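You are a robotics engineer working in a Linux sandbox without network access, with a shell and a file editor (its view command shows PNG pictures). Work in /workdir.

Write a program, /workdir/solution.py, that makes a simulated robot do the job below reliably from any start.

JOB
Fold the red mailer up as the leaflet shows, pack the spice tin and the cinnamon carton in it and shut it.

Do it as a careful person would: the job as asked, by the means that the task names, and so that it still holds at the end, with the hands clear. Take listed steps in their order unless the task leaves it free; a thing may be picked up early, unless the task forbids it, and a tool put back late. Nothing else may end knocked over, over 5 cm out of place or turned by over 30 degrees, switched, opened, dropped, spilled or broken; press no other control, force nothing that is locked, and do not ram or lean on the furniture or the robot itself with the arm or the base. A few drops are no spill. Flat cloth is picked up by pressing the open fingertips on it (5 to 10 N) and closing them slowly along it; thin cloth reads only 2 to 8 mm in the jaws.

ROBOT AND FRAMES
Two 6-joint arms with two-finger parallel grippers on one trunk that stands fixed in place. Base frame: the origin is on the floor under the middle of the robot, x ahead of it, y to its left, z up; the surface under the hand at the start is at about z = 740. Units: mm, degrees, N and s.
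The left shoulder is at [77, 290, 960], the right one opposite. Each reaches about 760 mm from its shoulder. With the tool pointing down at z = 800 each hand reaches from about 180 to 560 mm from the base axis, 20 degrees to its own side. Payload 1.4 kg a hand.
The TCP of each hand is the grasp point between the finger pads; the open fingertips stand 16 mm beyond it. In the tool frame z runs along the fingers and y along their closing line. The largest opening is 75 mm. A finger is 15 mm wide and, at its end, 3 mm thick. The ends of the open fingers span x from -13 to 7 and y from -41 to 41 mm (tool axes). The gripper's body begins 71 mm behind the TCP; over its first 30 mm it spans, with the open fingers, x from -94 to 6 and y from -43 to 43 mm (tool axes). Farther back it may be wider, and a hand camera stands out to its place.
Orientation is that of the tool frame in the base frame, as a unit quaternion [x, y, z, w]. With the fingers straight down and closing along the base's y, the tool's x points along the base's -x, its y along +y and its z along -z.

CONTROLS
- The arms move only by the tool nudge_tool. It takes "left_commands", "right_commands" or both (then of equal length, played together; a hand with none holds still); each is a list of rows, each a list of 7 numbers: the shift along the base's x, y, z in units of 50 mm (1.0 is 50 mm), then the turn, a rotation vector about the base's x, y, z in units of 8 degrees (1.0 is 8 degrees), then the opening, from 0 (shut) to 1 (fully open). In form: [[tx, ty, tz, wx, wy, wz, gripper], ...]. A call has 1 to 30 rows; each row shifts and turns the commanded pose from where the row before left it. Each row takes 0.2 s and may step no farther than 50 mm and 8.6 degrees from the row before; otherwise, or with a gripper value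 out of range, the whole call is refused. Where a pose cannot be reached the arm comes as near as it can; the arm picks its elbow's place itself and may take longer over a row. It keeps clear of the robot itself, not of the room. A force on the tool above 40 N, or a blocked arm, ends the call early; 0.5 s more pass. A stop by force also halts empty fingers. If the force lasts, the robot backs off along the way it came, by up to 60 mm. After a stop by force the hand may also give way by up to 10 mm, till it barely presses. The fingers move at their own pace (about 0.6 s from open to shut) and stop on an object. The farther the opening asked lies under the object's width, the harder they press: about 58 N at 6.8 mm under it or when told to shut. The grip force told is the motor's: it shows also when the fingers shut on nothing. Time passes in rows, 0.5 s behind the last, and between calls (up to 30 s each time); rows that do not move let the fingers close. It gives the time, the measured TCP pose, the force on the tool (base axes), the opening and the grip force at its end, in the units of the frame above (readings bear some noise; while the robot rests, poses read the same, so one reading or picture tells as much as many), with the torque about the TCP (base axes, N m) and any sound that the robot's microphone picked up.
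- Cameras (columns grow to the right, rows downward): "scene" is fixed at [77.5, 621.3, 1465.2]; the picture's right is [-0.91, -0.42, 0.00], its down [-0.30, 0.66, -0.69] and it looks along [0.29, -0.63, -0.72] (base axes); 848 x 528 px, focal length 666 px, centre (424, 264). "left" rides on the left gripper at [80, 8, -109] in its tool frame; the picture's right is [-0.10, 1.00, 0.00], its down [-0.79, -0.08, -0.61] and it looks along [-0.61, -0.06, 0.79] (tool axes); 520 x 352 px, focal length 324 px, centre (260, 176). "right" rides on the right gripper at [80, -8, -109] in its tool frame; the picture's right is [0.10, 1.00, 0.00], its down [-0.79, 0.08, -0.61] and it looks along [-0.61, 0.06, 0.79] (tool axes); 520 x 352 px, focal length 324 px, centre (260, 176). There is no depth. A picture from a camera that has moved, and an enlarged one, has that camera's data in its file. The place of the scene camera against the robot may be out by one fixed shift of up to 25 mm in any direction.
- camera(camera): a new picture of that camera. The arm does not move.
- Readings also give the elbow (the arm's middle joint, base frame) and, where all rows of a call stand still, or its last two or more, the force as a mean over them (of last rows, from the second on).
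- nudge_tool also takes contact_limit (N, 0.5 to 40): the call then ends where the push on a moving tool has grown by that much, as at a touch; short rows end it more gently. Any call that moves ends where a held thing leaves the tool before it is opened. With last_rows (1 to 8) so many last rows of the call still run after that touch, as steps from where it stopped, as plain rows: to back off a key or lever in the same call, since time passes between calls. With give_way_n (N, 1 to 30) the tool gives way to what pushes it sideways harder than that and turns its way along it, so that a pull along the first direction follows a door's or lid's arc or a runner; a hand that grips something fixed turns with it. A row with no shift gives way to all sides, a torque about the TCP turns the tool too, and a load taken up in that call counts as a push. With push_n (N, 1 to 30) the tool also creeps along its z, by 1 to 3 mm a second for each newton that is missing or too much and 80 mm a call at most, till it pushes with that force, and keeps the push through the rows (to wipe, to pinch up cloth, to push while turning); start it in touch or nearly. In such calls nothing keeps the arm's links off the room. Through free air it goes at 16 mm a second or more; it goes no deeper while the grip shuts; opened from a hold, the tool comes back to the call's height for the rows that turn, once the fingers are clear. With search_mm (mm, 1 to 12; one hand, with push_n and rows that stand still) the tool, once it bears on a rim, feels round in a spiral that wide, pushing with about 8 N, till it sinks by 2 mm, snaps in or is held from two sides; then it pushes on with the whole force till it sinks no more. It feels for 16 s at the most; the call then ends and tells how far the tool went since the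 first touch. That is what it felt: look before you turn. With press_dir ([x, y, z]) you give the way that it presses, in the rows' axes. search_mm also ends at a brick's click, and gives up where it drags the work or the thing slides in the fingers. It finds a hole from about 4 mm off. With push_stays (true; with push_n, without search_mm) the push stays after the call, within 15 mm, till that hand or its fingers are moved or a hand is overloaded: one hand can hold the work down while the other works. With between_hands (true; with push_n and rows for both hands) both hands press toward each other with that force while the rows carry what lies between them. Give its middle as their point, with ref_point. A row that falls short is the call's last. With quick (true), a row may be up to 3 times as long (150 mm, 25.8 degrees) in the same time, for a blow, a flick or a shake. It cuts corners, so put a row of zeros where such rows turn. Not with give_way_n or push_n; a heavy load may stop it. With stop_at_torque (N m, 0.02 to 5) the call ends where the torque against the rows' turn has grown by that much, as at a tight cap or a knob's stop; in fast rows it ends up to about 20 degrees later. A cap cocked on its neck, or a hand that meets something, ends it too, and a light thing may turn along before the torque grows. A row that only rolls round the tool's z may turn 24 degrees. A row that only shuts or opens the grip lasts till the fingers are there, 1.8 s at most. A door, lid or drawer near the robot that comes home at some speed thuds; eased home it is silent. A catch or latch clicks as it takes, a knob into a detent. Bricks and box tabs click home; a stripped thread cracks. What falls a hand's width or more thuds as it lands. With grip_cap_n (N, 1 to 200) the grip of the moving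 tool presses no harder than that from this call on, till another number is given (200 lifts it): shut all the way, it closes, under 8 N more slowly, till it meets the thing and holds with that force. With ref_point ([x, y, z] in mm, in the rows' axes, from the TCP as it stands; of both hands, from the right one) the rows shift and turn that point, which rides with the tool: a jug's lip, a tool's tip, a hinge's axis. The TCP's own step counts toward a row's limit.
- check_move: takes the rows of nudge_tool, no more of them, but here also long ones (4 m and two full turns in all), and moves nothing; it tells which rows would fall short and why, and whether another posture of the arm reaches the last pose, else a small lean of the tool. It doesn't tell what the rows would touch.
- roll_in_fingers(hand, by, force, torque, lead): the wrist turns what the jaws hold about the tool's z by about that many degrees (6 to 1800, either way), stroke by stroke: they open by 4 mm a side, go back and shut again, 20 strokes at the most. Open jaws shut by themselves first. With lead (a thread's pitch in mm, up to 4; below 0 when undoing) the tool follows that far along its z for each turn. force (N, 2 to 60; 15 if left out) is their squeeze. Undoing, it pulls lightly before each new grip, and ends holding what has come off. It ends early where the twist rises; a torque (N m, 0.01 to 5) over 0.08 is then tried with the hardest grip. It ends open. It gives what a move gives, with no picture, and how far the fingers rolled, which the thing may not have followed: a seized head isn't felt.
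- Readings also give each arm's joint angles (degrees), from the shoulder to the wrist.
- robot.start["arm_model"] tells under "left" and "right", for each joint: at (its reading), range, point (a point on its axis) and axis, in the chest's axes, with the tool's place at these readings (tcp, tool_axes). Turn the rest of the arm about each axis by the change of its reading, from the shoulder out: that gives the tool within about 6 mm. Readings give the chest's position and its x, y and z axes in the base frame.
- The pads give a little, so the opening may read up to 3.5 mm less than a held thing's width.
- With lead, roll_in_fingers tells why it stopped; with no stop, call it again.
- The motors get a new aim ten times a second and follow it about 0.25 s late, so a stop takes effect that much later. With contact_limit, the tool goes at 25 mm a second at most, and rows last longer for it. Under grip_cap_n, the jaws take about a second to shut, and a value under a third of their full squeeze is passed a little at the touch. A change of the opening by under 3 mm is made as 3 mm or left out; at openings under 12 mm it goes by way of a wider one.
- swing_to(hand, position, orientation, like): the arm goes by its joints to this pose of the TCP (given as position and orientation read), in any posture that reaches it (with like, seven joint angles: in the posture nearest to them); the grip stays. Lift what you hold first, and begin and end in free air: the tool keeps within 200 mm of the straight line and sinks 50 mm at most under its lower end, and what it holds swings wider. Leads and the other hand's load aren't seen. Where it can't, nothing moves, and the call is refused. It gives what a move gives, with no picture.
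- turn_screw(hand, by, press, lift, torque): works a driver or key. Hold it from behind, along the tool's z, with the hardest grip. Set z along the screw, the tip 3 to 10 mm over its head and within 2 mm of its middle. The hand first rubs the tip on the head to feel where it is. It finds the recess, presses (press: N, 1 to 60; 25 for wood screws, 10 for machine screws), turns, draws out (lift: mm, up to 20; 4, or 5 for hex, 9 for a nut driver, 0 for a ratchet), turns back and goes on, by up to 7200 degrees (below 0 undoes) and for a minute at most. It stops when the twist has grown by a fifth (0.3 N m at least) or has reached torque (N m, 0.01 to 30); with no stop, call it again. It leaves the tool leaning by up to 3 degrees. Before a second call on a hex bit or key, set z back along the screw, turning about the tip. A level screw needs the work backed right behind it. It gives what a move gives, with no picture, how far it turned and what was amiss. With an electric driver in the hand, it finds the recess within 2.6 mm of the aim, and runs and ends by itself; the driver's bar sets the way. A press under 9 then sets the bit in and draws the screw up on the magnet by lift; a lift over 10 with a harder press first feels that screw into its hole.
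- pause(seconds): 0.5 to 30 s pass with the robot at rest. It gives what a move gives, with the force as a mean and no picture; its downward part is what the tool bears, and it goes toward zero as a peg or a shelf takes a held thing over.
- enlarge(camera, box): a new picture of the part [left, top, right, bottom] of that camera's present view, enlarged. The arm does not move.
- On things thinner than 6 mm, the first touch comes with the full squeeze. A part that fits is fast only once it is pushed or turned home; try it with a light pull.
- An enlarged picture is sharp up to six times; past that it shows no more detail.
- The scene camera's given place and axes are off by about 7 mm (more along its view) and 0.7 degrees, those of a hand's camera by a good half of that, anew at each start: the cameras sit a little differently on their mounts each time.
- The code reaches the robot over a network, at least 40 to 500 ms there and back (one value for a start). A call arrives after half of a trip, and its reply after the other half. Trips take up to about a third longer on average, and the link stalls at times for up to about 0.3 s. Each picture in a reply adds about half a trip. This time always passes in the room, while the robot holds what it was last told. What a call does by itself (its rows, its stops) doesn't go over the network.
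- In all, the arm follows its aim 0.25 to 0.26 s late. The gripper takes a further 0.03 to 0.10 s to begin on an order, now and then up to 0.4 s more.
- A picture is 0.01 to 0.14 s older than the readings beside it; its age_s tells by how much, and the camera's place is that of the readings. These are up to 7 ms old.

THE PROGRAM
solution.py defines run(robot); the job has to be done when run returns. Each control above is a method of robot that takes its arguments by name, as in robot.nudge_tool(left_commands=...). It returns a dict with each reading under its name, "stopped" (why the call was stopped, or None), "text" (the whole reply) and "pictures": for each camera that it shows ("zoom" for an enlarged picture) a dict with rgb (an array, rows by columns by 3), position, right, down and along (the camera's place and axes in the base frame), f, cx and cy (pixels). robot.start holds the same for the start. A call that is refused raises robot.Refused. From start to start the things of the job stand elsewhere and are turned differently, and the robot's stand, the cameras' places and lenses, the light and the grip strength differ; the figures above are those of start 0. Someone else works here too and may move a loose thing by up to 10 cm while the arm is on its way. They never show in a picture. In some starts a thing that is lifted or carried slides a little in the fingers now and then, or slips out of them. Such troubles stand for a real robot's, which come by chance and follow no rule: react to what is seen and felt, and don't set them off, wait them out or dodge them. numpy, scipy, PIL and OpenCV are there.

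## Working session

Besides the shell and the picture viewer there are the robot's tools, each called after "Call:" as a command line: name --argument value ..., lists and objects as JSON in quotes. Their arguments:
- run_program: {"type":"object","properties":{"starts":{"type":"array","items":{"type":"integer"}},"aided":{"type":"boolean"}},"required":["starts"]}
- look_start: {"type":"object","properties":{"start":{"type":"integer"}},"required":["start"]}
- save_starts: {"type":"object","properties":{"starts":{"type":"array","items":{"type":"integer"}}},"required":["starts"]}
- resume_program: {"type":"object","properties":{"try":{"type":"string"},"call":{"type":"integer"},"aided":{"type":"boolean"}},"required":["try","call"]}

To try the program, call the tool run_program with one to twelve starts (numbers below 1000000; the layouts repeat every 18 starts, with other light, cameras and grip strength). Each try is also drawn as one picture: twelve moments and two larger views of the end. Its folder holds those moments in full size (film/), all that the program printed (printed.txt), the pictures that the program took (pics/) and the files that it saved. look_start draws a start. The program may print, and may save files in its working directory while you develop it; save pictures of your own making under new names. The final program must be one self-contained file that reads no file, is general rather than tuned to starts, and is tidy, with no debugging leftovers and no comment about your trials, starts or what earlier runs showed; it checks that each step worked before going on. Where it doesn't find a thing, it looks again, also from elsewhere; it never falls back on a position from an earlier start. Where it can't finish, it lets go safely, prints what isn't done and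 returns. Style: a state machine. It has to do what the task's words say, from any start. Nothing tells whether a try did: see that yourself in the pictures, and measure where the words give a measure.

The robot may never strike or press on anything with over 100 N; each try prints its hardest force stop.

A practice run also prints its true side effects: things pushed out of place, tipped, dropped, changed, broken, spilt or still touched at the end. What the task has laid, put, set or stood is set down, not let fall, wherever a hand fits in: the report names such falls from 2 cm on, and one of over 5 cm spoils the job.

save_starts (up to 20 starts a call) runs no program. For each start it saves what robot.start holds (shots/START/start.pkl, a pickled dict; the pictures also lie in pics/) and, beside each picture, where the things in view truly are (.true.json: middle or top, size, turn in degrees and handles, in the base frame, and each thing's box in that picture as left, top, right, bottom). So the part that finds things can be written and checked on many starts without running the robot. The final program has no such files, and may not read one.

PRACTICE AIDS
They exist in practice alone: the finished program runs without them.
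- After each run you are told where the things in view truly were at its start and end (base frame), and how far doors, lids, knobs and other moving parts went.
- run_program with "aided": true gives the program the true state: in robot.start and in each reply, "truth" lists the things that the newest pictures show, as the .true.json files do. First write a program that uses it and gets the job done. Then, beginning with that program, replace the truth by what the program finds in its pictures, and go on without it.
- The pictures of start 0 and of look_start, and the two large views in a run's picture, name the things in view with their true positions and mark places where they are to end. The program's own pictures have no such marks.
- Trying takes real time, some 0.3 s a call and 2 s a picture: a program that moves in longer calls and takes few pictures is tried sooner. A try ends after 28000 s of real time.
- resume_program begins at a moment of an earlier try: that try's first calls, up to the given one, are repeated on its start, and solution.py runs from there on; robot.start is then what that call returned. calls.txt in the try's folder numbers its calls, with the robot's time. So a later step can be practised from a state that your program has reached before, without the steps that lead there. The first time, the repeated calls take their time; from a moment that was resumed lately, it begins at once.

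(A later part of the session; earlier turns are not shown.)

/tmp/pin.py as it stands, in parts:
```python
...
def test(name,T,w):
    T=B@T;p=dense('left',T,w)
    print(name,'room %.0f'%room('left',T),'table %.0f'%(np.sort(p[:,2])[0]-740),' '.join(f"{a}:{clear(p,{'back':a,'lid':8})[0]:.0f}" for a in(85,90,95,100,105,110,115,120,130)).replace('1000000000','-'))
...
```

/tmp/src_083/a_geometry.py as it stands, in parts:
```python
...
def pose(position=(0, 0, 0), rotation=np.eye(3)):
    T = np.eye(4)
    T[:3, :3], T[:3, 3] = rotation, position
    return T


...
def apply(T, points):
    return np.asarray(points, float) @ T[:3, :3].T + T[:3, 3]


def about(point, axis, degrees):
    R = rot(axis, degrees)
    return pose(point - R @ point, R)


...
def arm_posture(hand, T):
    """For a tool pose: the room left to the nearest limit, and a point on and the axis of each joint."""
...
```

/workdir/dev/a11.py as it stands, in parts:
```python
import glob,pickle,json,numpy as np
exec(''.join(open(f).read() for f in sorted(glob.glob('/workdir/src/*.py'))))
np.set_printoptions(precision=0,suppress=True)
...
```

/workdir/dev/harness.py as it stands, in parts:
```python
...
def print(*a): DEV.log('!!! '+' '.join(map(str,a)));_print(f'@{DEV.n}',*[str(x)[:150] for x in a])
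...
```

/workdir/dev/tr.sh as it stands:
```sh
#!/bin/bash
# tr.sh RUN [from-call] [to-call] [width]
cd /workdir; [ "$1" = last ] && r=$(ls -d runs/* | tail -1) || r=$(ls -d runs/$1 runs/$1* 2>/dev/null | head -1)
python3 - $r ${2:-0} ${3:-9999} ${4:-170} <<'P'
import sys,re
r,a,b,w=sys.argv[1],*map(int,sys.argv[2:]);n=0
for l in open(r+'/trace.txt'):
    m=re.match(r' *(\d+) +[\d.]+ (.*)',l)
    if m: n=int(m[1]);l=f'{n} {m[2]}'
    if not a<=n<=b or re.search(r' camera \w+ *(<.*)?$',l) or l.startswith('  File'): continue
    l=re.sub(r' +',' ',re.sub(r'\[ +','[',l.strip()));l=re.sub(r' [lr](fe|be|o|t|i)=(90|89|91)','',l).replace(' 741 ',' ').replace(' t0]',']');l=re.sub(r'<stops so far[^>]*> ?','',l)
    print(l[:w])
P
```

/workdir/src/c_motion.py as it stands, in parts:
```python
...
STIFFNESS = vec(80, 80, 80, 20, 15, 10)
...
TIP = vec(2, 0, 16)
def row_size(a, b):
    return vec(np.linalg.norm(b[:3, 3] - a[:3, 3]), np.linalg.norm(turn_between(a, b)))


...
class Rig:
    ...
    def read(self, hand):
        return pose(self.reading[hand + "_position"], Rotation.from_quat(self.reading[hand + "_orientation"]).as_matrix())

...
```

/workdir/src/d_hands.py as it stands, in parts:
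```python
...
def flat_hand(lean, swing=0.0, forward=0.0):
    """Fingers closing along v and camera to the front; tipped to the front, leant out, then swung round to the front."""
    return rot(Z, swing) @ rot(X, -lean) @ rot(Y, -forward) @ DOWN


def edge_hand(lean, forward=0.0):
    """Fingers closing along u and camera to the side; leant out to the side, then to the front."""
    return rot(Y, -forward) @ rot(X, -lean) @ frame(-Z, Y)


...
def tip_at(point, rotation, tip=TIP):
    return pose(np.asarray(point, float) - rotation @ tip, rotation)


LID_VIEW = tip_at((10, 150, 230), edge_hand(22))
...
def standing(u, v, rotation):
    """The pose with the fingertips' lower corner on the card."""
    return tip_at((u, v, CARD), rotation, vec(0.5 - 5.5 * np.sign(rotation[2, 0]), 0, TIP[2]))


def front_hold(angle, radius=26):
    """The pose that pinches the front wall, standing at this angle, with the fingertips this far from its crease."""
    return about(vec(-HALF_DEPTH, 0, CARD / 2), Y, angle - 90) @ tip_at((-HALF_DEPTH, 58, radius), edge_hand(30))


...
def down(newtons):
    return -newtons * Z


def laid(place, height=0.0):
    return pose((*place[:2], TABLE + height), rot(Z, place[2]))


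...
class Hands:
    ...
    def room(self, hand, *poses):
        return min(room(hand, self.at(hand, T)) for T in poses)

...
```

```bash
cd /workdir; cat > /tmp/off.py <<'E'
import sys,glob
src=''.join(open(f).read() for f in sorted(glob.glob('/workdir/src/*.py')))
exec(src)
def offs(hand,T,force):
    aim=T.copy()
    _, points, axes, angles = arm_posture(hand, aim)
    torques = (axes * np.cross(apply(aim, TIP) - points, force)).sum(1) / 1000
    o=np.degrees(torques / STIFFNESS)
    for point, axis, offset in reversed(list(zip(points, axes, o))):
        aim = about(point, axis, offset) @ aim
    return np.round((aim-T)[:3,3]),np.round(row_size(T,aim),1),np.round(o,1),np.round(angles)
box=laid((405,0,0))
for name,T,n in (('bend',standing(-6,70,edge_hand(35,33)),22),('bend18',standing(-6,70,edge_hand(35,33)),18),('b2',standing(-15,70,edge_hand(30,25)),22),('b3',standing(-10,70,edge_hand(25,30)),22),('crease',standing(-8,188,edge_hand(38)),22),('front',standing(-15,58,edge_hand(40)),24),('hold',front_hold(86),18)):
    print(name,n,*offs('left',box@T,down(n)),round(room('left',box@T),1))
E
python3 /tmp/off.py; grep -h 'stopped' runs/088_start*/trace.txt | grep -v '^!!!' | cut -c1-260; cat /tmp/pin.py
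```

```text
bend 22 [-82.  55. -71.] [121.9  21.7] [ 0.   6.2  3.9 10.7  0.1  3.2] [ 34.  32. 143. -40.  77. -61.] 32.0
bend18 18 [-66.  44. -61.] [100.2  17.7] [0.  5.  3.2 8.7 0.  2.6] [ 34.  32. 143. -40.  77. -61.] 32.0
b2 22 [-76.  53. -62.] [111.5  19.3] [ 0.   6.   4.   8.6 -0.2  2.5] [ 36.  29. 137. -23.  79. -57.] 38.4
b3 22 [-76.  53. -64.] [113.   19.4] [ 0.   6.1  4.   8.8 -2.1  2.9] [ 39.  30. 137. -25.  88. -57.] 38.3
crease 22 [-43.  23. -41.] [64.2 11. ] [0.  5.2 2.9 1.  6.3 0. ] [  7.  34. 119.  23.  52. -82.] 36.4
front 24 [-57.  48. -60.] [96.2 16.1] [0.  6.6 3.9 4.3 6.3 0. ] [ 26.  36. 116.   7.  55. -57.] 52.8
hold 18 [-40.  36. -40.] [66.9 11.4] [0.  4.5 3.1 3.4 2.2 0.3] [ 35.  25. 125.   8.  68. -52.] 49.6
 60 107.2 swing_lid l:[167 175  30] lag[0 0 0] F[ 1  0 -1] w0 r:[ -3 -63  12] lag[0 0 0] F[0 0 0] w0 <stopped:stopped in row 19 (right hand): the arm was blocked (hand on something outs> <stops so far:1> <stopped in row 19 (rig:the arm was blocked (hand on som
308 680.9 follow l:[-26 -12 123] lag[0 0 0] F[0 1 2] w45 r:[62 -3 36] lag[0 0 0] F[ 0 -1 -1] w0 <stopped:stopped in row 2 (left hand): the held thing left the tool; the commanded p> <stops so far:1> <stopped in row 2 (left:the held thing left the tool; the com
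 79 148.3 leave_lid l:[ 1 67 10] lag[0 0 0] F[1 0 0] w0 r:[ 140 -186   84] lag[0 0 0] F[0 0 0] w0 <stopped:stopped in row 16 (left hand): the arm was blocked (hand on something outsi> <stops so far:1> <stopped in row 16 (lef:the arm was blocked (hand on someth
 86 141.6 swing_lid l:[-1 66 10] lag[0 0 0] F[1 0 1] w0 r:[ 163 -177   28] lag[0 0 0] F[0 0 0] w0 <stopped:stopped in row 19 (left hand): the arm was blocked (hand on something outsi> <stops so far:1> <stopped in row 19 (lef:the arm was blocked (hand on someth
 87 169.5 leave_lid l:[142 185  84] lag[0 0 0] F[1 0 0] w0 r:[  1 -69  11] lag[0 0 0] F[0 0 2] w0 <stopped:stopped in row 16 (right hand): the arm was blocked (hand on something outs> <stops so far:1> <stopped in row 16 (rig:the arm was blocked (hand on someth
102 230.2 swing_lid l:[-4 62 10] lag[0 0 0] F[ 1 -1  1] w0 r:[ 167 -173   33] lag[0 0 0] F[1 0 0] w0 <stopped:stopped in row 19 (left hand): the arm was blocked (hand on something outsi> <stops so far:1> <stopped in row 19 (lef:the arm was blocked (hand on som
 76 168.4 swing_lid l:[167 174  22] lag[0 0 0] F[1 0 0] w0 r:[ -4 -65   8] lag[0 0 0] F[0 0 1] w0 <stopped:stopped in row 19 (right hand): the arm was blocked (hand on something outs> <stops so far:1> <stopped in row 19 (rig:the arm was blocked (hand on someth
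 88 206.0 leave_lid l:[140 186  84] lag[0 0 0] F[0 0 0] w0 r:[ -2 -66   9] lag[0 0 0] F[0 0 2] w0 <stopped:stopped in row 16 (right hand): the arm was blocked (hand on something outs> <the right forearm lean:> <stops so far:2> <stopped in row 16 (rig:the arm w
 88 202.7 leave_lid l:[140 184  85] lag[0 0 0] F[2 0 1] w0 r:[ -2 -66  11] lag[0 0 0] F[ 1 -1  1] w0 <stopped:stopped in row 16 (right hand): the arm was blocked (hand on something outs> <stops so far:1> <stopped in row 16 (rig:the arm was blocked (hand on som
 77 133.6 swing_lid l:[-5 68  3] lag[0 0 0] F[ 1 -1 -1] w0 r:[ 170 -174   27] lag[0 0 0] F[0 0 0] w0 <stopped:stopped in row 19 (left hand): the arm was blocked (hand on something outsi> <stops so far:1> <stopped in row 19 (lef:the arm was blocked (hand on som
 89 166.3 leave_lid l:[-3 71  4] lag[0 0 0] F[ 1 -1 -2] w0 r:[ 141 -186   83] lag[0 0 0] F[0 0 0] w0 <stopped:stopped in row 16 (left hand): the arm was blocked (hand on something outsi> <stops so far:2> <stopped in row 16 (lef:the arm was blocked (hand on som
145 307.1 scoop_front l:[-21  63  74] lag[0 0 0] F[-1  0  0] w66 r:[-17 -49   7] lag[0 0 0] F[0 0 2] w0 <stopped:stopped in row 2 (right hand): the force on the tool passed its limit at 40> <stops so far:3, the hardest at 40 N> <stopped in row 2 (righ:the forc
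166 337.9 raise_front l:[-98  64  15] lag[0 0 0] F[ 0 -1  0] w66 <stopped:stopped in row 3 (left hand): the force on the tool passed its limit at 40 > <stops so far:4, the hardest at 40 N> <stopped in row 3 (left:the force on the tool passed its limit at 40 N 
import sys,numpy as np,cv2
G={'__name__':'sol'};exec(compile(open('/workdir/solution.py').read(),'s','exec'),G);globals().update({k:v for k,v in G.items() if not k.startswith('__') and k!='print'})
exec(open('/workdir/dev/hand.py').read())
B=laid((405,0,0))
def dense(h,T,w):
    rng=np.random.default_rng(0);out=[]
    for parts,M in((hand_parts(h,w),T),(arm_parts(h,T),np.eye(4))):
        for p in parts:
            i=rng.integers(len(p),size=(500,2));f=rng.random((500,1));out.append(apply(M,np.vstack([p,p[i[:,0]]*f+p[i[:,1]]*(1-f)])))
    return np.vstack(out)
def clear(p,ang):
    Ps=panel_poses(ang);d=(1e9,'')
    for nm in('lid','tuck','left wing','right wing','back','left back ear','right back ear'):
        q=apply(inv(B@Ps[nm]),p);ol=PANELS[nm][3];q=q[(abs(q[:,2])<30)&(q[:,:2]>ol.min(0)-30).all(1)&(q[:,:2]<ol.max(0)+30).all(1)]
        if len(q):
            e=np.array([-cv2.pointPolygonTest(np.float32(ol),(float(a),float(b)),True) for a,b in q[:,:2]]);d=min(d,(np.hypot(np.maximum(e,0),q[:,2]-1.4).min(),nm))
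    return d
def test(name,T,w):
    T=B@T;p=dense('left',T,w)
    print(name,'room %.0f'%room('left',T),'table %.0f'%(np.sort(p[:,2])[0]-740),' '.join(f"{a}:{clear(p,{'back':a,'lid':8})[0]:.0f}" for a in(85,90,95,100,105,110,115,120,130)).replace('1000000000','-'))
test('now',standing(-30,60,edge_hand(32,14)),75)
test('raise',standing(-25,55,edge_hand(28)),0)
for u,v,l in((-22,70,40),(-22,85,45),(-22,85,52),(-15,135,45),(-8,188,38)): test(f'open {u,v,l}',standing(u,v,edge_hand(l)),75)
for u,v,l,f in((-20,60,30,25),(-20,70,35,30),(-10,70,35,35),(-10,80,45,25),(0,80,45,35)): test(f'shut {u,v,l,f}',standing(u,v,edge_hand(l,f)),0)
```

```bash
cd /workdir; sed -i '/^test(/d;/^for u,v/d' /tmp/pin.py; cat >> /tmp/pin.py <<'E'
for u,v,l,f in((-6,70,35,33),(-10,70,30,28),(-15,70,30,25),(-12,70,35,28),(-14,70,35,25)): test(f'shut {u,v,l,f}',standing(u,v,edge_hand(l,f)),0)
E
python3 /tmp/pin.py; dev/tr.sh 088_start89 86 200 210
```

```text
shut (-6, 70, 35, 33) room 32 table 1 85:- 90:- 95:- 100:- 105:- 110:- 115:20 120:3 130:0
shut (-10, 70, 30, 28) room 37 table 2 85:- 90:- 95:- 100:- 105:- 110:26 115:10 120:0 130:0
shut (-15, 70, 30, 25) room 38 table 2 85:- 90:- 95:- 100:- 105:- 110:23 115:7 120:0 130:0
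shut (-12, 70, 35, 28) room 34 table 2 85:- 90:- 95:- 100:- 105:- 110:28 115:12 120:0 130:0
shut (-14, 70, 35, 25) room 36 table 2 85:- 90:- 95:- 100:- 105:- 110:22 115:6 120:0 130:0
86 swing_lid l:[-10 74 -1] lag[2 -7 6] F[-4 1 18] w0 r:[168 -177 22] lag[-1 2 0] F[-4 1 2] w0 [389 5 1]
87 swing_lid l:[-6 75 -1] lag[-1 -8 6] F[-5 0 14] w0 r:[5 -56 95] lag[9 -2 6] F[4 1 0] w0 [399 9 6] BW=128 LLW=-5 lid=2 RLW=26
88 pause [399 9 6]
89 leave_lid l:[-3 71 4] lag[0 0 0] F[1 -1 -2] w0 r:[141 -186 83] lag[0 0 0] F[0 0 0] w0 <stopped:stopped in row 16 (left hand): the arm was blocked (hand on something outsi> <stopped in row 16 (lef:the arm was
!!! Could not bend the back wall upright: a move ended early: stopped in row 16 (left hand): the arm was blocked (hand on something outside); the commanded pose is now the measured one
--- bend_back @89
90 let_go l:[1 71 6] lag[-3 0 -3] F[1 -1 1] w14 [399 9 6]
91 let_go l:[-42 117 135] lag[5 -6 5] F[-1 0 -2] w14 [398 9 6]
92 let_go r:[141 -186 82] lag[0 0 0] F[0 1 -1] w14 [398 9 6]
93 let_go r:[130 -243 169] lag[1 1 5] F[-1 0 -2] w14 [398 9 6]
94 overview l:[-77 145 237] lag[8 -6 7] F[-5 2 -3] w75 r:[-62 -141 246] lag[0 0 -2] F[-1 1 -1] w75 [398 9 6]
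trued left [-5.9 4.6 -5.1] [-1.3 1.1 0.7]
fit l165 [413.1 3.4 4.1] b=66 l=2 rw=26
fit r185 [413.4 2.9 3.9] b=66 l=2 rw=26
fit s148 [414.8 2.4 4.1] b=66 l=2 rw=26
--- bend_back @97
--- crease_back @97
98 swing_lid l:[-11 189 3] lag[3 -4 2] F[-3 1 22] w74 r:[139 -174 86] lag[-2 -1 1] F[-3 1 1] w0 [399 9 742 6]
99 swing_lid l:[-10 188 3] lag[2 -3 2] F[-5 3 20] w74 r:[-20 -53 64] lag[16 -5 -1] F[1 0 6] w0 [399 9 742 6] BW=138 LBE=-3 lid=13 RBE=-3
100 crease_back l:[-10 188 3] lag[2 -3 2] F[-8 1 21] w74 r:[19 -69 25] lag[-8 -3 3] F[9 2 19] w0 [399 9 6] BW=144 LBE=-13 lid=2 RBE=-13
101 pause [399 9 6] BW=145 LBE=-21 RBE=-19
102 crease_back l:[-11 188 4] lag[3 -3 2] F[-4 3 23] w74 r:[24 -72 32] lag[-6 0 2] F[-3 2 5] w0 [399 9 742 6] BW=142 LBE=-17 RBE=-16
103 leave_lid l:[-11 188 4] lag[3 -3 2] F[-3 2 23] w74 r:[85 -186 49] lag[0 1 0] F[-5 2 2] w0 [399 9 742 6] LBE=-9 RBE=-5
104 leave_lid l:[-7 186 65] lag[-1 -1 1] F[1 0 -2] w75 r:[60 -211 129] lag[0 1 1] F[-1 0 -1] w0 [399 9 742 6] BW=85
105 look_over l:[0 218 159] lag[0 -3 1] F[-3 2 0] w0 r:[-1 -216 157] lag[1 1 3] F[1 0 0] w0 [399 9 742 6]
fit l104 [412. 1.9 3.8] b=84 l=4 lbe=-7 rw=24
fit r156 [412.3 3.8 3.9] b=86 lbe=-8 rw=24
--- crease_back @107
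108 swing_lid l:[-10 189 4] lag[2 -4 2] F[-3 1 23] w75 r:[107 -176 116] lag[-2 1 -1] F[5 -1 -1] w0 [399 9 742 6]
109 swing_lid l:[-9 188 4] lag[1 -3 2] F[-5 2 20] w74 r:[-21 -52 63] lag[16 -6 1] F[-1 -1 5] w0 [399 9 742 6] BW=141 LBE=-10 lid=11 RBE=-8
110 crease_back l:[-9 189 3] lag[1 -4 2] F[-6 1 20] w74 r:[6 -66 31] lag[4 -6 -3] F[4 3 20] w0 [399 9 6] BW=148 LBE=-23 lid=1 RBE=-23
111 pause [399 9 6] BW=150 LBE=-36 RBE=-34
112 crease_back l:[-10 188 4] lag[2 -3 2] F[-1 2 23] w74 r:[11 -67 36] lag[8 -5 -2] F[-6 2 6] w0 [399 9 6] BW=147 LBE=-31 RBE=-30
113 leave_lid l:[-10 188 4] lag[2 -3 2] F[-2 1 23] w74 r:[84 -185 48] lag[1 0 1] F[-6 2 3] w0 [399 9 742 6] BW=90 LBE=-18 RBE=-12
114 leave_lid l:[-8 184 66] lag[0 1 0] F[1 0 -2] w75 r:[59 -213 128] lag[1 3 2] F[1 0 -1] w0 [399 9 6]
115 look_over l:[-1 216 158] lag[1 -1 2] F[-3 1 -1] w0 r:[-1 -216 158] lag[1 1 2] F[6 2 0] w0 [399 9 6]
fit l102 [411.5 1.7 3.7] b=90 lbe=-17 rbe=-12 rw=24
fit r146 [412.1 3.4 3.8] b=90 lbe=-17 rbe=-12 rw=23
--- lean_back @117
118 take_wing l:[-24 188 4] lag[4 -3 1] F[-2 2 17] w75 r:[37 -150 169] lag[-1 0 0] F[-4 -1 0] w75 [399 9 742 6]
119 take_wing r:[51 -109 126] lag[0 2 4] F[-1 -1 1] w2 [399 9 742 6] RLW=20
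120 lean_back r:[93 -109 114] lag[-1 1 4] F[8 -2 -1] w75 [399 9 742 6] BW=74 RLW=3
121 leave_wing r:[28 -191 149] lag[-1 4 3] F[6 -2 -1] w75 [399 9 742 6]
122 lean_back l:[-19 185 64] lag[-1 -1 1] F[-1 0 -1] w75 [399 9 742 6]
123 look_over l:[-3 218 158] lag[3 -3 2] F[-4 2 0] w0 r:[0 -215 159] lag[0 0 1] F[-4 -2 -1] w0 [399 9 742 6]
fit l112 [412.5 1.7 3.7] b=75 lbe=-17 rbe=-12 rw=2
fit r129 [412.6 2.9 3.8] b=75 lbe=-17 rbe=-12 rw=3
--- raise_front @125
126 scoop_front r:[-19 -58 1] lag[4 3 5] F[-1 -3 23] w0 [399 9 6]
127 prise l:[-95 58 63] lag[3 -2 1] F[0 -1 2] w75 [399 9 6]
fit l80 [417.5 1.5 3.4] b=75 lbe=-17 rbe=-12 rw=3
129 prise l:[-94 60 13] lag[2 -3 2] F[0 0 2] w75 [399 9 6]
130 settle l:[-93 57 4] lag[2 -4 0] F[0 1 4] w75 T[4 11 -4] [399 9 6]
131 settle l:[-92 59 3] lag[2 -6 -3] F[0 1 20] w74 T[-8 49 -14] [399 9 6]
132 settle l:[-93 58 3] lag[2 -5 -1] F[0 3 17] w74 T[-10 37 -16] [399 9 6]
133 settle l:[-92 58 2] lag[2 -5 0] F[-2 3 15] w75 T[-12 31 -7] [399 9 6]
134 settle l:[-92 58 2] lag[1 -5 1] F[-3 3 15] w74 T[-14 -37 4] [399 9 6]
135 prise l:[-90 60 2] lag[3 -7 1] F[-4 4 22] w70 [399 9 6]
136 prise l:[-84 58 16] lag[0 -5 0] F[-3 0 18] w68 [399 9 6] FW=24
137 prise l:[-92 57 11] lag[2 -4 0] F[2 -1 6] w75 [399 9 6] FW=6
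138 prise l:[-91 60 2] lag[3 -7 1] F[-2 3 20] w66 [399 9 6]
139 prise l:[-84 58 19] lag[3 -5 0] F[-3 -1 18] w60 [399 9 6] FW=37
140 prise l:[-96 54 14] lag[7 -2 -1] F[2 -2 6] w75 [399 9 6] FW=12
141 prise l:[-93 56 63] lag[0 0 1] F[3 -2 -1] w75 [399 9 6]
fit l80 [417.6 1.5 3.5] f=11 b=75 lbe=-17 rbe=-12 rw=3
143 scoop_front l:[-17 62 77] lag[-7 -4 -7] F[-7 3 2] w75 r:[-27 -55 -3] lag[8 2 8] F[6 -4 25] w0 [402 11 4] FW=100 RFE=-9
144 scoop_front l:[-17 62 77] lag[-7 -4 -7] F[-7 3 3] w75 r:[-27 -55 -3] lag[8 2 8] F[6 -4 24] w0 [402 11 4]
145 scoop_front l:[-21 63 74] lag[0 0 0] F[-1 0 0] w66 r:[-17 -49 7] lag[0 0 0] F[0 0 2] w0 <stopped:stopped in row 2 (right hand): the force on the tool passed its limit at 40> <stopped in row 2 (righ:the forc
!!! Could not raise the front wall: a move ended early: stopped in row 2 (right hand): the force on the tool passed its limit at 40 N (the readings are from after the stop); the commanded pose is now the measur
--- raise_front @145
146 let_go l:[-21 63 74] lag[0 0 0] F[-1 1 1] w75 [436 7 -5] FW=56
147 let_go l:[-55 91 219] lag[-3 1 -3] F[-1 2 -2] w75 [436 7 -5] FW=54
148 let_go r:[-18 -50 6] lag[0 0 0] F[-2 0 1] w14 [435 7 -5]
149 let_go r:[-29 -104 137] lag[11 6 10] F[-1 0 -2] w14 [434 6 -5]
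150 overview l:[-67 139 243] lag[-4 4 1] F[0 -1 1] w75 r:[-98 -141 235] lag[10 5 9] F[-1 -1 -1] w75 <left hand out of reach:row 14 (row 14: joint 4 at its..short by 5.0 mm and 8.0 degrees)> [434 6 -5]
trued left [3.2 -2.7 -2.3] [1. -2.8 -5.4]
trued right [-7.6 -4.9 -7.5] [1.4 1.6 -1.3]
fit l187 [450.2 -1.9 -7.2] f=57 b=74 lbe=-17 rbe=-12 rw=3
fit r242 [449.8 -2.5 -7.3] f=57 b=74 lbe=-17 rbe=-12 rw=3
fit s172 [450.1 -2.5 -7.4] f=57 b=74 lbe=-17 rbe=-12 rw=3
--- raise_front @153
154 raise_front l:[-124 125 242] lag[4 9 -4] F[-5 1 -3] w66 <left hand out of reach:row 1 (row 1: joint 4 at its e..short by 12.0 mm and 7.0 degrees)> [434 6 -5]
155 raise_front l:[-122 130 238] lag[12 11 -7] F[-3 0 -1] w66 <left hand out of reach:row 1 (row 1: joint 4 at its e..short by 18.0 mm and 5.0 degrees)> [434 6 -5]
!!! Could not raise the front wall: the left hand falls short: row 1 (row 1: joint 4 at its end (1 is at the shoulder); short by 18.0 mm and 5.0 degrees)
--- raise_front @155
156 let_go l:[-121 131 238] lag[-1 -1 1] F[2 -1 1] w66 <left hand out of reach:row 1 (row 1: joint 4 at its e..short by 3.0 mm and 3.0 degrees)> [434 6 -5]
157 let_go l:[-122 134 235] lag[1 -4 3] F[2 -1 1] w75 [434 6 -5]
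158 let_go r:[-103 -158 234] lag[0 1 0] F[-1 0 0] w75 [434 6 -5]
159 overview l:[-122 134 235] lag[-7 -7 9] F[2 -1 2] w75 r:[-95 -154 241] lag[2 3 3] F[-3 -3 -2] w75 <left hand out of reach:row 1 (row 1: joint 4 at its e..short by 15.0 mm and 7.0 degrees)> [434 6 -5]
trued left [6.4 4.4 -7.4] [-0.6 -0.3 -0.9]
trued right [-1.5 -2.3 -2.3] [0.1 0.6 -0.6]
fit l182 [449.9 -1.8 -7.2] f=57 b=74 lbe=-17 rbe=-13 rw=3
fit r243 [449.4 -1.9 -7.2] f=57 b=74 lbe=-18 rbe=-13 rw=3
fit s160 [449.9 -2.3 -7.3] f=57 b=74 lbe=-18 rbe=-13 rw=3
--- raise_front @162
163 raise_front l:[-123 133 234] lag[4 1 3] F[-1 0 -1] w66 <left hand out of reach:row 1 (row 1: joint 4 at its e..short by 8.0 mm and 2.0 degrees)> [434 6 -5]
164 raise_front l:[-123 134 234] lag[14 7 -3] F[-2 0 0] w66 <left hand out of reach:row 1 (row 1: joint 4 at its e..short by 7.0 mm and 6.0 degrees)> [434 6 -5]
165 raise_front l:[-86 55 94] lag[13 3 -2] F[3 -1 -1] w66 [434 6 -5]
166 raise_front l:[-98 64 15] lag[0 0 0] F[0 -1 0] w66 <stopped:stopped in row 3 (left hand): the force on the tool passed its limit at 40 > <stopped in row 3 (left:the force on the tool passed its limit at 40 
!!! Could not raise the front wall: a move ended early: stopped in row 3 (left hand): the force on the tool passed its limit at 40 N (the readings are from after the stop); the commanded pose is now the measure
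--- raise_front @166
167 let_go l:[-95 63 18] lag[-3 1 -2] F[1 0 -1] w75 [434 6 -5]
168 let_go l:[-128 94 161] lag[1 1 0] F[-1 -1 -3] w75 [434 6 -5]
169 let_go r:[-95 -153 241] lag[0 0 0] F[0 0 0] w75 [434 6 -5]
170 overview l:[-130 126 240] lag[1 1 4] F[-3 0 -2] w75 r:[-93 -151 245] lag[-1 0 -1] F[-1 0 0] w75 <left hand out of reach:row 14 (row 14: joint 4 at its..short by 4.0 mm and 2.0 degrees)> [434 6 -5]
trued left [-1.3 -0.6 -3.6] [-0.5 -0.9 -1.5]
fit r242 [449.1 -2. -7.2] f=57 b=74 lbe=-18 rbe=-13 rw=3
fit l190 [449.4 -1.9 -7.2] f=57 b=74 lbe=-18 rbe=-13 rw=3
fit s163 [449.8 -2.3 -7.2] f=57 b=74 lbe=-18 rbe=-13 rw=3
--- raise_front @173
--- end
```

```bash
cd /workdir; cat >> /tmp/off.py <<'E'
print()
for x,y,yaw,z in ((340,140,0,1000),(290,150,-20,1000),(330,260,-60,1000),(330,330,0,1000),(340,200,50,1000),(300,400,-50,1000),(295,115,-25,955),(280,115,0,955),(310,115,-50,955),(295,205,-25,955),(295,25,-25,955),(280,205,0,955),(280,25,0,955),(310,205,-50,955),(310,25,-50,955),(350,270,-45,930),(340,140,0,970),(340,140,0,950),(320,140,0,980)):
    T=pose((x,y,z),flat_hand(0,yaw));print((x,y,yaw,z),round(room('left',T),1),np.round(arm_posture('left',T)[3]))
for b in ((385,0,0),(450,0,-7),(420,0,0)):
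  for nm,T in (('look',tip_at((0,215,160),edge_hand(4))),('lid',LID_VIEW),('turn',tip_at((10, 225, 165), flat_hand(25)))):
    T=laid(b)@T;print(b,nm,round(room('left',T),1),np.round(arm_posture('left',T)[3]))
E
python3 /tmp/off.py | tail -29; grep -h 'out of reach' runs/08[678]_start*/trace.txt | sed -E 's/^ *[0-9]+ +[0-9.]+ ([a-z_]+).*<(left|right) hand out of reach:(.*)>.*/\1 \2 \3/' | cut -c1-110 | sort | uniq -c | sort -rn | head -40
```

```text
(340, 140, 0, 1000) 4.3 [26. 20. 76. 84. 90. 26.]
(290, 150, -20, 1000) 7.1 [31. 10. 89. 81. 90. 11.]
(330, 260, -60, 1000) 7.6 [ 15.   7.  93.  80.  90. -45.]
(330, 330, 0, 1000) 7.2 [-5. 10. 90. 81. 90. -5.]
(340, 200, 50, 1000) 7.2 [12. 10. 90. 81. 90. 62.]
(300, 400, -50, 1000) 8.0 [-14.   1.  99.  80.  90. -64.]
(295, 115, -25, 955) 16.1 [37. 15. 93. 72. 90. 12.]
(280, 115, 0, 955) 17.1 [35. 11. 98. 71. 90. 35.]
(310, 115, -50, 955) 15.3 [ 38.  18.  89.  73.  90. -12.]
(295, 205, -25, 955) 18.0 [ 22.   6. 104.  70.  90.  -3.]
(295, 25, -25, 955) 10.5 [47. 30. 73. 78. 90. 22.]
(280, 205, 0, 955) 18.2 [ 20.   2. 108.  70.  90.  20.]
(280, 25, 0, 955) 12.9 [46. 24. 81. 75. 90. 46.]
(310, 205, -50, 955) 17.7 [ 25.   8. 102.  70.  90. -25.]
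(310, 25, -50, 955) 8.6 [48. 33. 68. 79. 90. -2.]
(350, 270, -45, 930) 22.5 [ 11.  13. 102.  66.  90. -34.]
(340, 140, 0, 970) 11.3 [26. 20. 84. 77. 90. 26.]
(340, 140, 0, 950) 15.8 [26. 20. 88. 72. 90. 26.]
(320, 140, 0, 980) 10.3 [28. 16. 87. 78. 90. 28.]
(385, 0, 0) look 25.3 [ 20.  17.  99.  63.  86. -70.]
(385, 0, 0) lid 16.0 [ 20.  17.  83.  72.  69. -68.]
(385, 0, 0) turn 23.9 [-0. 26. 90. 64. 65. -0.]
(450, 0, -7) look 15.5 [ 16.  36.  70.  73.  86. -81.]
(450, 0, -7) lid -0.6 [ 17.  41.  47.  89.  68. -80.]
(450, 0, -7) turn 1.5 [ 1. 55. 41. 86. 65. -7.]
(420, 0, 0) look 22.5 [ 18.  24.  89.  66.  86. -72.]
(420, 0, 0) lid 12.3 [ 19.  25.  72.  76.  69. -70.]
(420, 0, 0) turn 19.7 [-0. 34. 78. 68. 65. -0.]
      2 prise left row 1 (row 1: the arm can't ta..short by 0.0 mm and 4.0 degrees)
      1 set_down left row 9 (row 9: the arm would me..short by 9.0 mm and 0.0 degrees)
      1 set_down left row 1 (row 1: the arm would me..short by 23.0 mm and 0.0 degrees)
      1 release_front left row 10 (row 10: the arm would ..short by 5.0 mm and 0.0 degrees)
      1 raise_front left row 1 (row 1: joint 4 at its e..short by 8.0 mm and 2.0 degrees)> <stops so far:3, the hardes
      1 raise_front left row 1 (row 1: joint 4 at its e..short by 7.0 mm and 6.0 degrees)> <stops so far:3, the hardes
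      1 raise_front left row 1 (row 1: joint 4 at its e..short by 18.0 mm and 5.0 degrees)> <stops so far:3, the harde
      1 raise_front left row 1 (row 1: joint 4 at its e..short by 12.0 mm and 7.0 degrees)> <stops so far:3, the harde
      1 prise left row 1 (row 1: the arm can't ta..short by 0.0 mm and 5.0 degrees)
      1 prise left row 1 (row 1: the arm can't ta..short by 0.0 mm and 3.0 degrees)> <stops so far:2
      1 prise left row 1 (row 1: the arm can't ta..short by 0.0 mm and 3.0 degrees)> <stops so far:1
      1 prise left row 1 (row 1: the arm can't ta..short by 0.0 mm and 3.0 degrees)
      1 overview left row 14 (row 14: joint 4 at its..short by 5.0 mm and 8.0 degrees)> <stops so far:3, the hardest a
      1 overview left row 14 (row 14: joint 4 at its..short by 4.0 mm and 2.0 degrees)> <stops so far:4, the hardest a
      1 overview left row 1 (row 1: joint 4 at its e..short by 15.0 mm and 7.0 degrees)> <stops so far:3, the hardest 
      1 let_go left row 1 (row 1: the arm would me..short by 31.0 mm and 0.0 degrees)
      1 let_go left row 1 (row 1: the arm would me..short by 13.0 mm and 0.0 degrees)
      1 let_go left row 1 (row 1: joint 4 at its e..short by 3.0 mm and 3.0 degrees)> <stops so far:3, the hardest at 
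      1 close_look left row 3 (row 3: the arm would me..short by 17.0 mm and 1.0 degrees)
```

```bash
cd /workdir; dev/tr.sh 088_start81 196 275 200
```

```text
196 roll_wall r:[-24 -84 29] lag[2 -1 0] F[-3 -2 3] w29 [406 0 742 1] RIW=54
197 roll_wall r:[-23 -94 29] lag[1 0 -5] F[1 3 6] w11 [406 0 742 1 t1] RBE=90 RFE=90 RIW=108 RWT=70
198 roll_wall r:[-25 -94 26] lag[3 -1 0] F[-3 -2 16] w9 [406 0 1] RWT=72
199 roll_wall r:[-25 -94 26] lag[3 -3 1] F[-5 -6 14] w10 [406 0 1] RIW=102 RWT=78
200 roll_wall r:[-25 -95 26] lag[3 -3 2] F[0 -4 13] w15 <heard:click, click> [406 0 1] RIW=91 RWT=90
201 roll_wall r:[-25 -96 26] lag[3 -3 3] F[0 -7 12] w19 [406 0 742 1]
202 roll_wall r:[-23 -97 108] lag[1 1 2] F[-1 0 -2] w36 [405 0 744 1 t2] FW=89
203 wall_stands r:[-51 -125 148] lag[1 0 2] F[0 1 -1] w75 [405 0 744 1 t3]
205 seat_wall r:[9 -92 64] lag[-1 -2 4] F[1 0 19] w0 [406 0 1] FW=86 RIW=89 RWT=92
206 seat_wall r:[7 -94 127] lag[1 0 1] F[3 1 -1] w0 [405 -1 744 1 t2] FW=89
207 release_front l:[-61 56 107] lag[1 1 -1] F[2 0 -2] w40 [404 -1 1]
208 look_over l:[0 216 160] lag[0 -1 0] F[-6 2 -2] w0 r:[-2 -216 157] lag[2 1 3] F[0 0 -2] w0 [404 -1 1]
fit l97 [382.4 2.5 1.5] f=90 b=89 rw=2
fit r81 [381.9 1.7 1.3] f=90 b=89 rw=2
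--- pack_tin @210
211 close_look l:[-139 372 117] lag[0 0 -1] F[5 0 1] w75 [404 -1 1]
sight spice left [282.3 356.5 163.8] mis 1.1 err [-22.7 2.5]
213 put_in r:[-1 -215 161] lag[1 0 -1] F[-3 -2 -1] w75 [404 -1 1]
fit r147 [381.5 1.9 1.5] f=90 b=89 rw=2
215 put_in r:[-3 -275 159] lag[3 0 1] F[1 2 0] w75 [404 -1 1]
216 take l:[-91 357 11] lag[1 0 0] F[-2 0 1] w75 [404 -1 1] tin[242 295 750 164 0]
217 take l:[-93 357 9] lag[3 0 2] F[0 1 1] w0 [404 -1 1]
218 take l:[-89 358 34] lag[-1 -1 -1] F[1 0 -2] w0 [404 -1 1]
!!! Could not pack the spice tin: the spice tin is not in the jaws
--- pack_tin @218
219 let_go l:[-86 359 36] lag[-3 -1 -2] F[0 0 -1] w14 [404 -1 1]
220 let_go l:[-88 359 194] lag[-1 -1 -1] F[1 -1 -2] w14 [404 -1 1]
221 let_go r:[-5 -275 158] lag[2 0 1] F[2 0 -1] w75 [404 -1 1]
222 let_go r:[-4 -280 250] lag[1 0 -1] F[-2 1 -2] w75 [404 -1 1]
223 overview l:[-40 138 246] lag[0 1 -2] F[-3 2 -2] w75 r:[-48 -140 245] lag[1 -1 -1] F[-2 -1 0] w75 [404 -1 1]
fit r175 [386.7 0.2 1.4] f=90 b=89 rw=2
fit l185 [387.5 0.7 1.2] f=90 b=89 rw=2
fit s215 [387. 0.4 1.2] f=90 b=89 rw=2
--- pack_tin @226
227 close_look l:[-142 374 117] lag[0 -1 -1] F[4 0 0] w75 [404 -1 1]
sight spice left [218.9 296.6 163.8] mis 1.2 err [-23.1 1.6]
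229 close_look l:[-180 348 125] lag[0 0 -2] F[1 1 1] w75 [404 -1 1]
sight spice left [217.4 295.2 164.8] mis 1.2 err [-24.6 0.2]
231 put_in r:[-1 -214 160] lag[1 -1 0] F[1 1 0] w75 [404 -1 1]
fit r157 [383.3 0.1 1.2] f=90 b=89 rw=2
233 put_in r:[-3 -274 158] lag[3 -1 2] F[1 0 1] w75 [404 -1 1]
234 take l:[-161 298 12] lag[2 1 -1] F[0 -1 3] w75 [404 -1 1]
235 take l:[-162 299 11] lag[3 0 0] F[-2 0 2] w52 [404 -1 1] tin[241 293 750 165 0]
236 take l:[-158 298 32] lag[-2 0 1] F[0 0 -3] w52 [404 -1 1] tin[245 293 771 165 1]
237 put_in l:[-21 251 34] lag[0 -1 1] F[-2 2 0] w52 [404 -1 1] tin[381 248 774 92 3]
238 put_in l:[-3 5 101] lag[1 -1 2] F[-5 8 -1] w52 [404 -1 1] tin[401 3 842 91 9]in[-3 4 102]
239 put_in l:[-1 4 33] lag[2 0 0] F[-1 -1 0] w52 [404 -1 1] tin[403 3 774 91 9]in[-1 4 34]
240 set_down l:[-2 3 24] lag[3 1 -6] F[2 -1 7] w52 [404 -1 744 1 t1] tin[402 2 766 91 9]in[-2 3 26]
241 set_down l:[-3 0 45] lag[-2 -3 12] F[1 0 -2] w57 <left hand out of reach:row 9 (row 9: the arm would me..short by 9.0 mm and 0.0 degrees)> [402 -2 1] tin[403 1 753 91 0]in[1 3 13]
242 set_down l:[-3 0 45] lag[-5 -6 27] F[1 0 -1] w57 <left hand out of reach:row 1 (row 1: the arm would me..short by 23.0 mm and 0.0 degrees)> [402 -2 1]
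!!! Could not pack the spice tin: the left hand falls short: row 1 (row 1: the arm would meet the other arm; short by 23.0 mm and 0.0 degrees)
--- pack_tin @242
243 let_go l:[-2 1 46] lag[-1 0 -1] F[0 0 -1] w71 [402 -2 1]
244 let_go l:[-3 1 48] lag[-3 -4 14] F[0 -1 -1] w71 <left hand out of reach:row 1 (row 1: the arm would me..short by 13.0 mm and 0.0 degrees)> [402 -2 1]
245 let_go l:[-3 1 48] lag[-5 -7 31] F[0 -1 -1] w71 <left hand out of reach:row 1 (row 1: the arm would me..short by 31.0 mm and 0.0 degrees)> [402 -2 1]
246 let_go r:[-3 -274 158] lag[0 0 0] F[2 1 0] w75 [402 -2 1]
247 let_go r:[-3 -274 158] lag[0 0 0] F[2 0 0] w75 <right hand out of reac:row 1 (row 1: the arm would me..short by 3.0 mm and 0.0 degrees)> [402 -2 1]
248 let_go r:[-3 -274 158] lag[0 0 0] F[2 0 1] w75 [402 -2 1]
249 let_go r:[-3 -278 246] lag[0 -1 2] F[-1 1 -3] w75 [402 -2 1]
250 overview l:[-43 142 244] lag[0 -1 0] F[2 -2 1] w75 r:[-47 -138 246] lag[-2 -1 -2] F[2 0 2] w75 [412 -3 6] tin[411 0 753 96 0]in[-1 3 13]
fit r168 [394.3 -2.1 6.2] f=90 b=89 rw=2
fit l185 [395.8 -1. 6. ] f=90 b=89 rw=2
fit s221 [395.1 -1.4 6. ] f=90 b=89 rw=2
--- pack_tin @253
254 close_look r:[-8 -63 149] lag[-2 11 -4] F[-4 -3 -1] w75 <right hand out of reac:row 17 (row 17: the arm would ..short by 12.0 mm and 1.0 degrees)> [412 0 6] tin[412 2 753 96 0]in[0 2 13]
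trued right [3. -8.6 3.5] [0.3 0.1 0.1]
256 close_look r:[-4 -209 157] lag[4 -6 3] F[-3 0 -2] w75 [412 0 6]
fit r93 [392.4 3.3 6.5] f=90 b=89 rw=2
sight spice right [390.4 6.1 96.5] mis 1.2 err [-21.6 4.1]
257 put_in r:[-3 -28 118] lag[2 -2 -2] F[0 -1 0] w66 <right hand out of reac:row 5 (row 5: the arm would me..short by 6.0 mm and 1.0 degrees)> [412 0 6]
258 take r:[-1 -27 117] lag[-2 8 -30] F[-1 -2 0] w66 <right hand out of reac:row 1 (row 1: the arm would me..short by 36.0 mm and 0.0 degrees)> [412 0 6]
!!! Could not pack the spice tin: the right hand falls short: row 1 (row 1: the arm would meet the other arm; short by 36.0 mm and 0.0 degrees)
--- pack_tin @258
259 let_go l:[-39 143 244] lag[0 0 0] F[3 -2 1] w75 [412 0 6]
260 let_go r:[-1 -26 116] lag[0 -1 1] F[0 0 0] w66 <right hand out of reac:row 1 (row 1: the arm would me..short by 8.0 mm and 1.0 degrees)> [412 0 6]
261 let_go r:[-1 -26 116] lag[0 -1 2] F[0 -1 1] w66 <right hand out of reac:row 1 (row 1: the arm would me..short by 9.0 mm and 1.0 degrees)> [412 0 6]
262 let_go r:[-2 -26 116] lag[0 -1 1] F[-3 -3 -1] w75 <right hand out of reac:row 1 (row 1: the arm would me..short by 8.0 mm and 1.0 degrees)> [412 0 6]
263 let_go r:[-2 -26 116] lag[0 -1 1] F[-2 -2 0] w75 <right hand out of reac:row 1 (row 1: the arm would me..short by 8.0 mm and 1.0 degrees)> [412 0 6]
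264 let_go r:[-2 -26 116] lag[0 -1 1] F[-2 -2 1] w75 <right hand out of reac:row 1 (row 1: the arm would me..short by 8.0 mm and 1.0 degrees)> [412 0 6]
265 let_go r:[-2 -26 116] lag[-2 -6 18] F[1 -1 0] w75 <right hand out of reac:row 1 (row 1: the arm would me..short by 23.0 mm and 1.0 degrees)> [412 0 6]
266 let_go l:[-39 144 244] lag[0 -1 0] F[3 -2 1] w75 [412 0 6]
267 overview l:[-39 143 244] lag[1 -1 0] F[0 -1 0] w75 r:[-71 -128 241] lag[1 -8 3] F[3 1 -1] w75 [412 0 6]
trued right [-1.5 7.3 -2.4] [-0.8 0.5 0.5]
fit r169 [396.1 -1.5 6.3] f=90 b=89 rw=2
fit l197 [396.3 0.1 6.3] f=90 b=89 rw=2
fit s225 [395.6 0.2 6.3] f=90 b=89 rw=2
--- pack_tin @270
271 square_up l:[-2 216 159] lag[2 -1 1] F[2 0 0] w75 r:[-1 -214 161] lag[1 -1 -1] F[2 1 2] w75 [412 0 6]
272 hold_front l:[-61 58 26] lag[2 0 0] F[-1 0 1] w2 [416 -1 742 6] FW=90 tin[416 2 753 96 0]in[0 3 13]
273 hold_front l:[-62 58 25] lag[3 0 1] F[2 0 7] w2 [416 -1 742 6]
274 hold_front l:[-61 54 26] lag[2 4 0] F[-4 -2 4] w2 [406 -6 744 0 t1] tin[407 -3 755 90 1]in[1 3 15]
275 hold_front l:[-65 56 23] lag[6 2 3] F[0 -4 17] w2 [405 -6 743 -1 t1]
```

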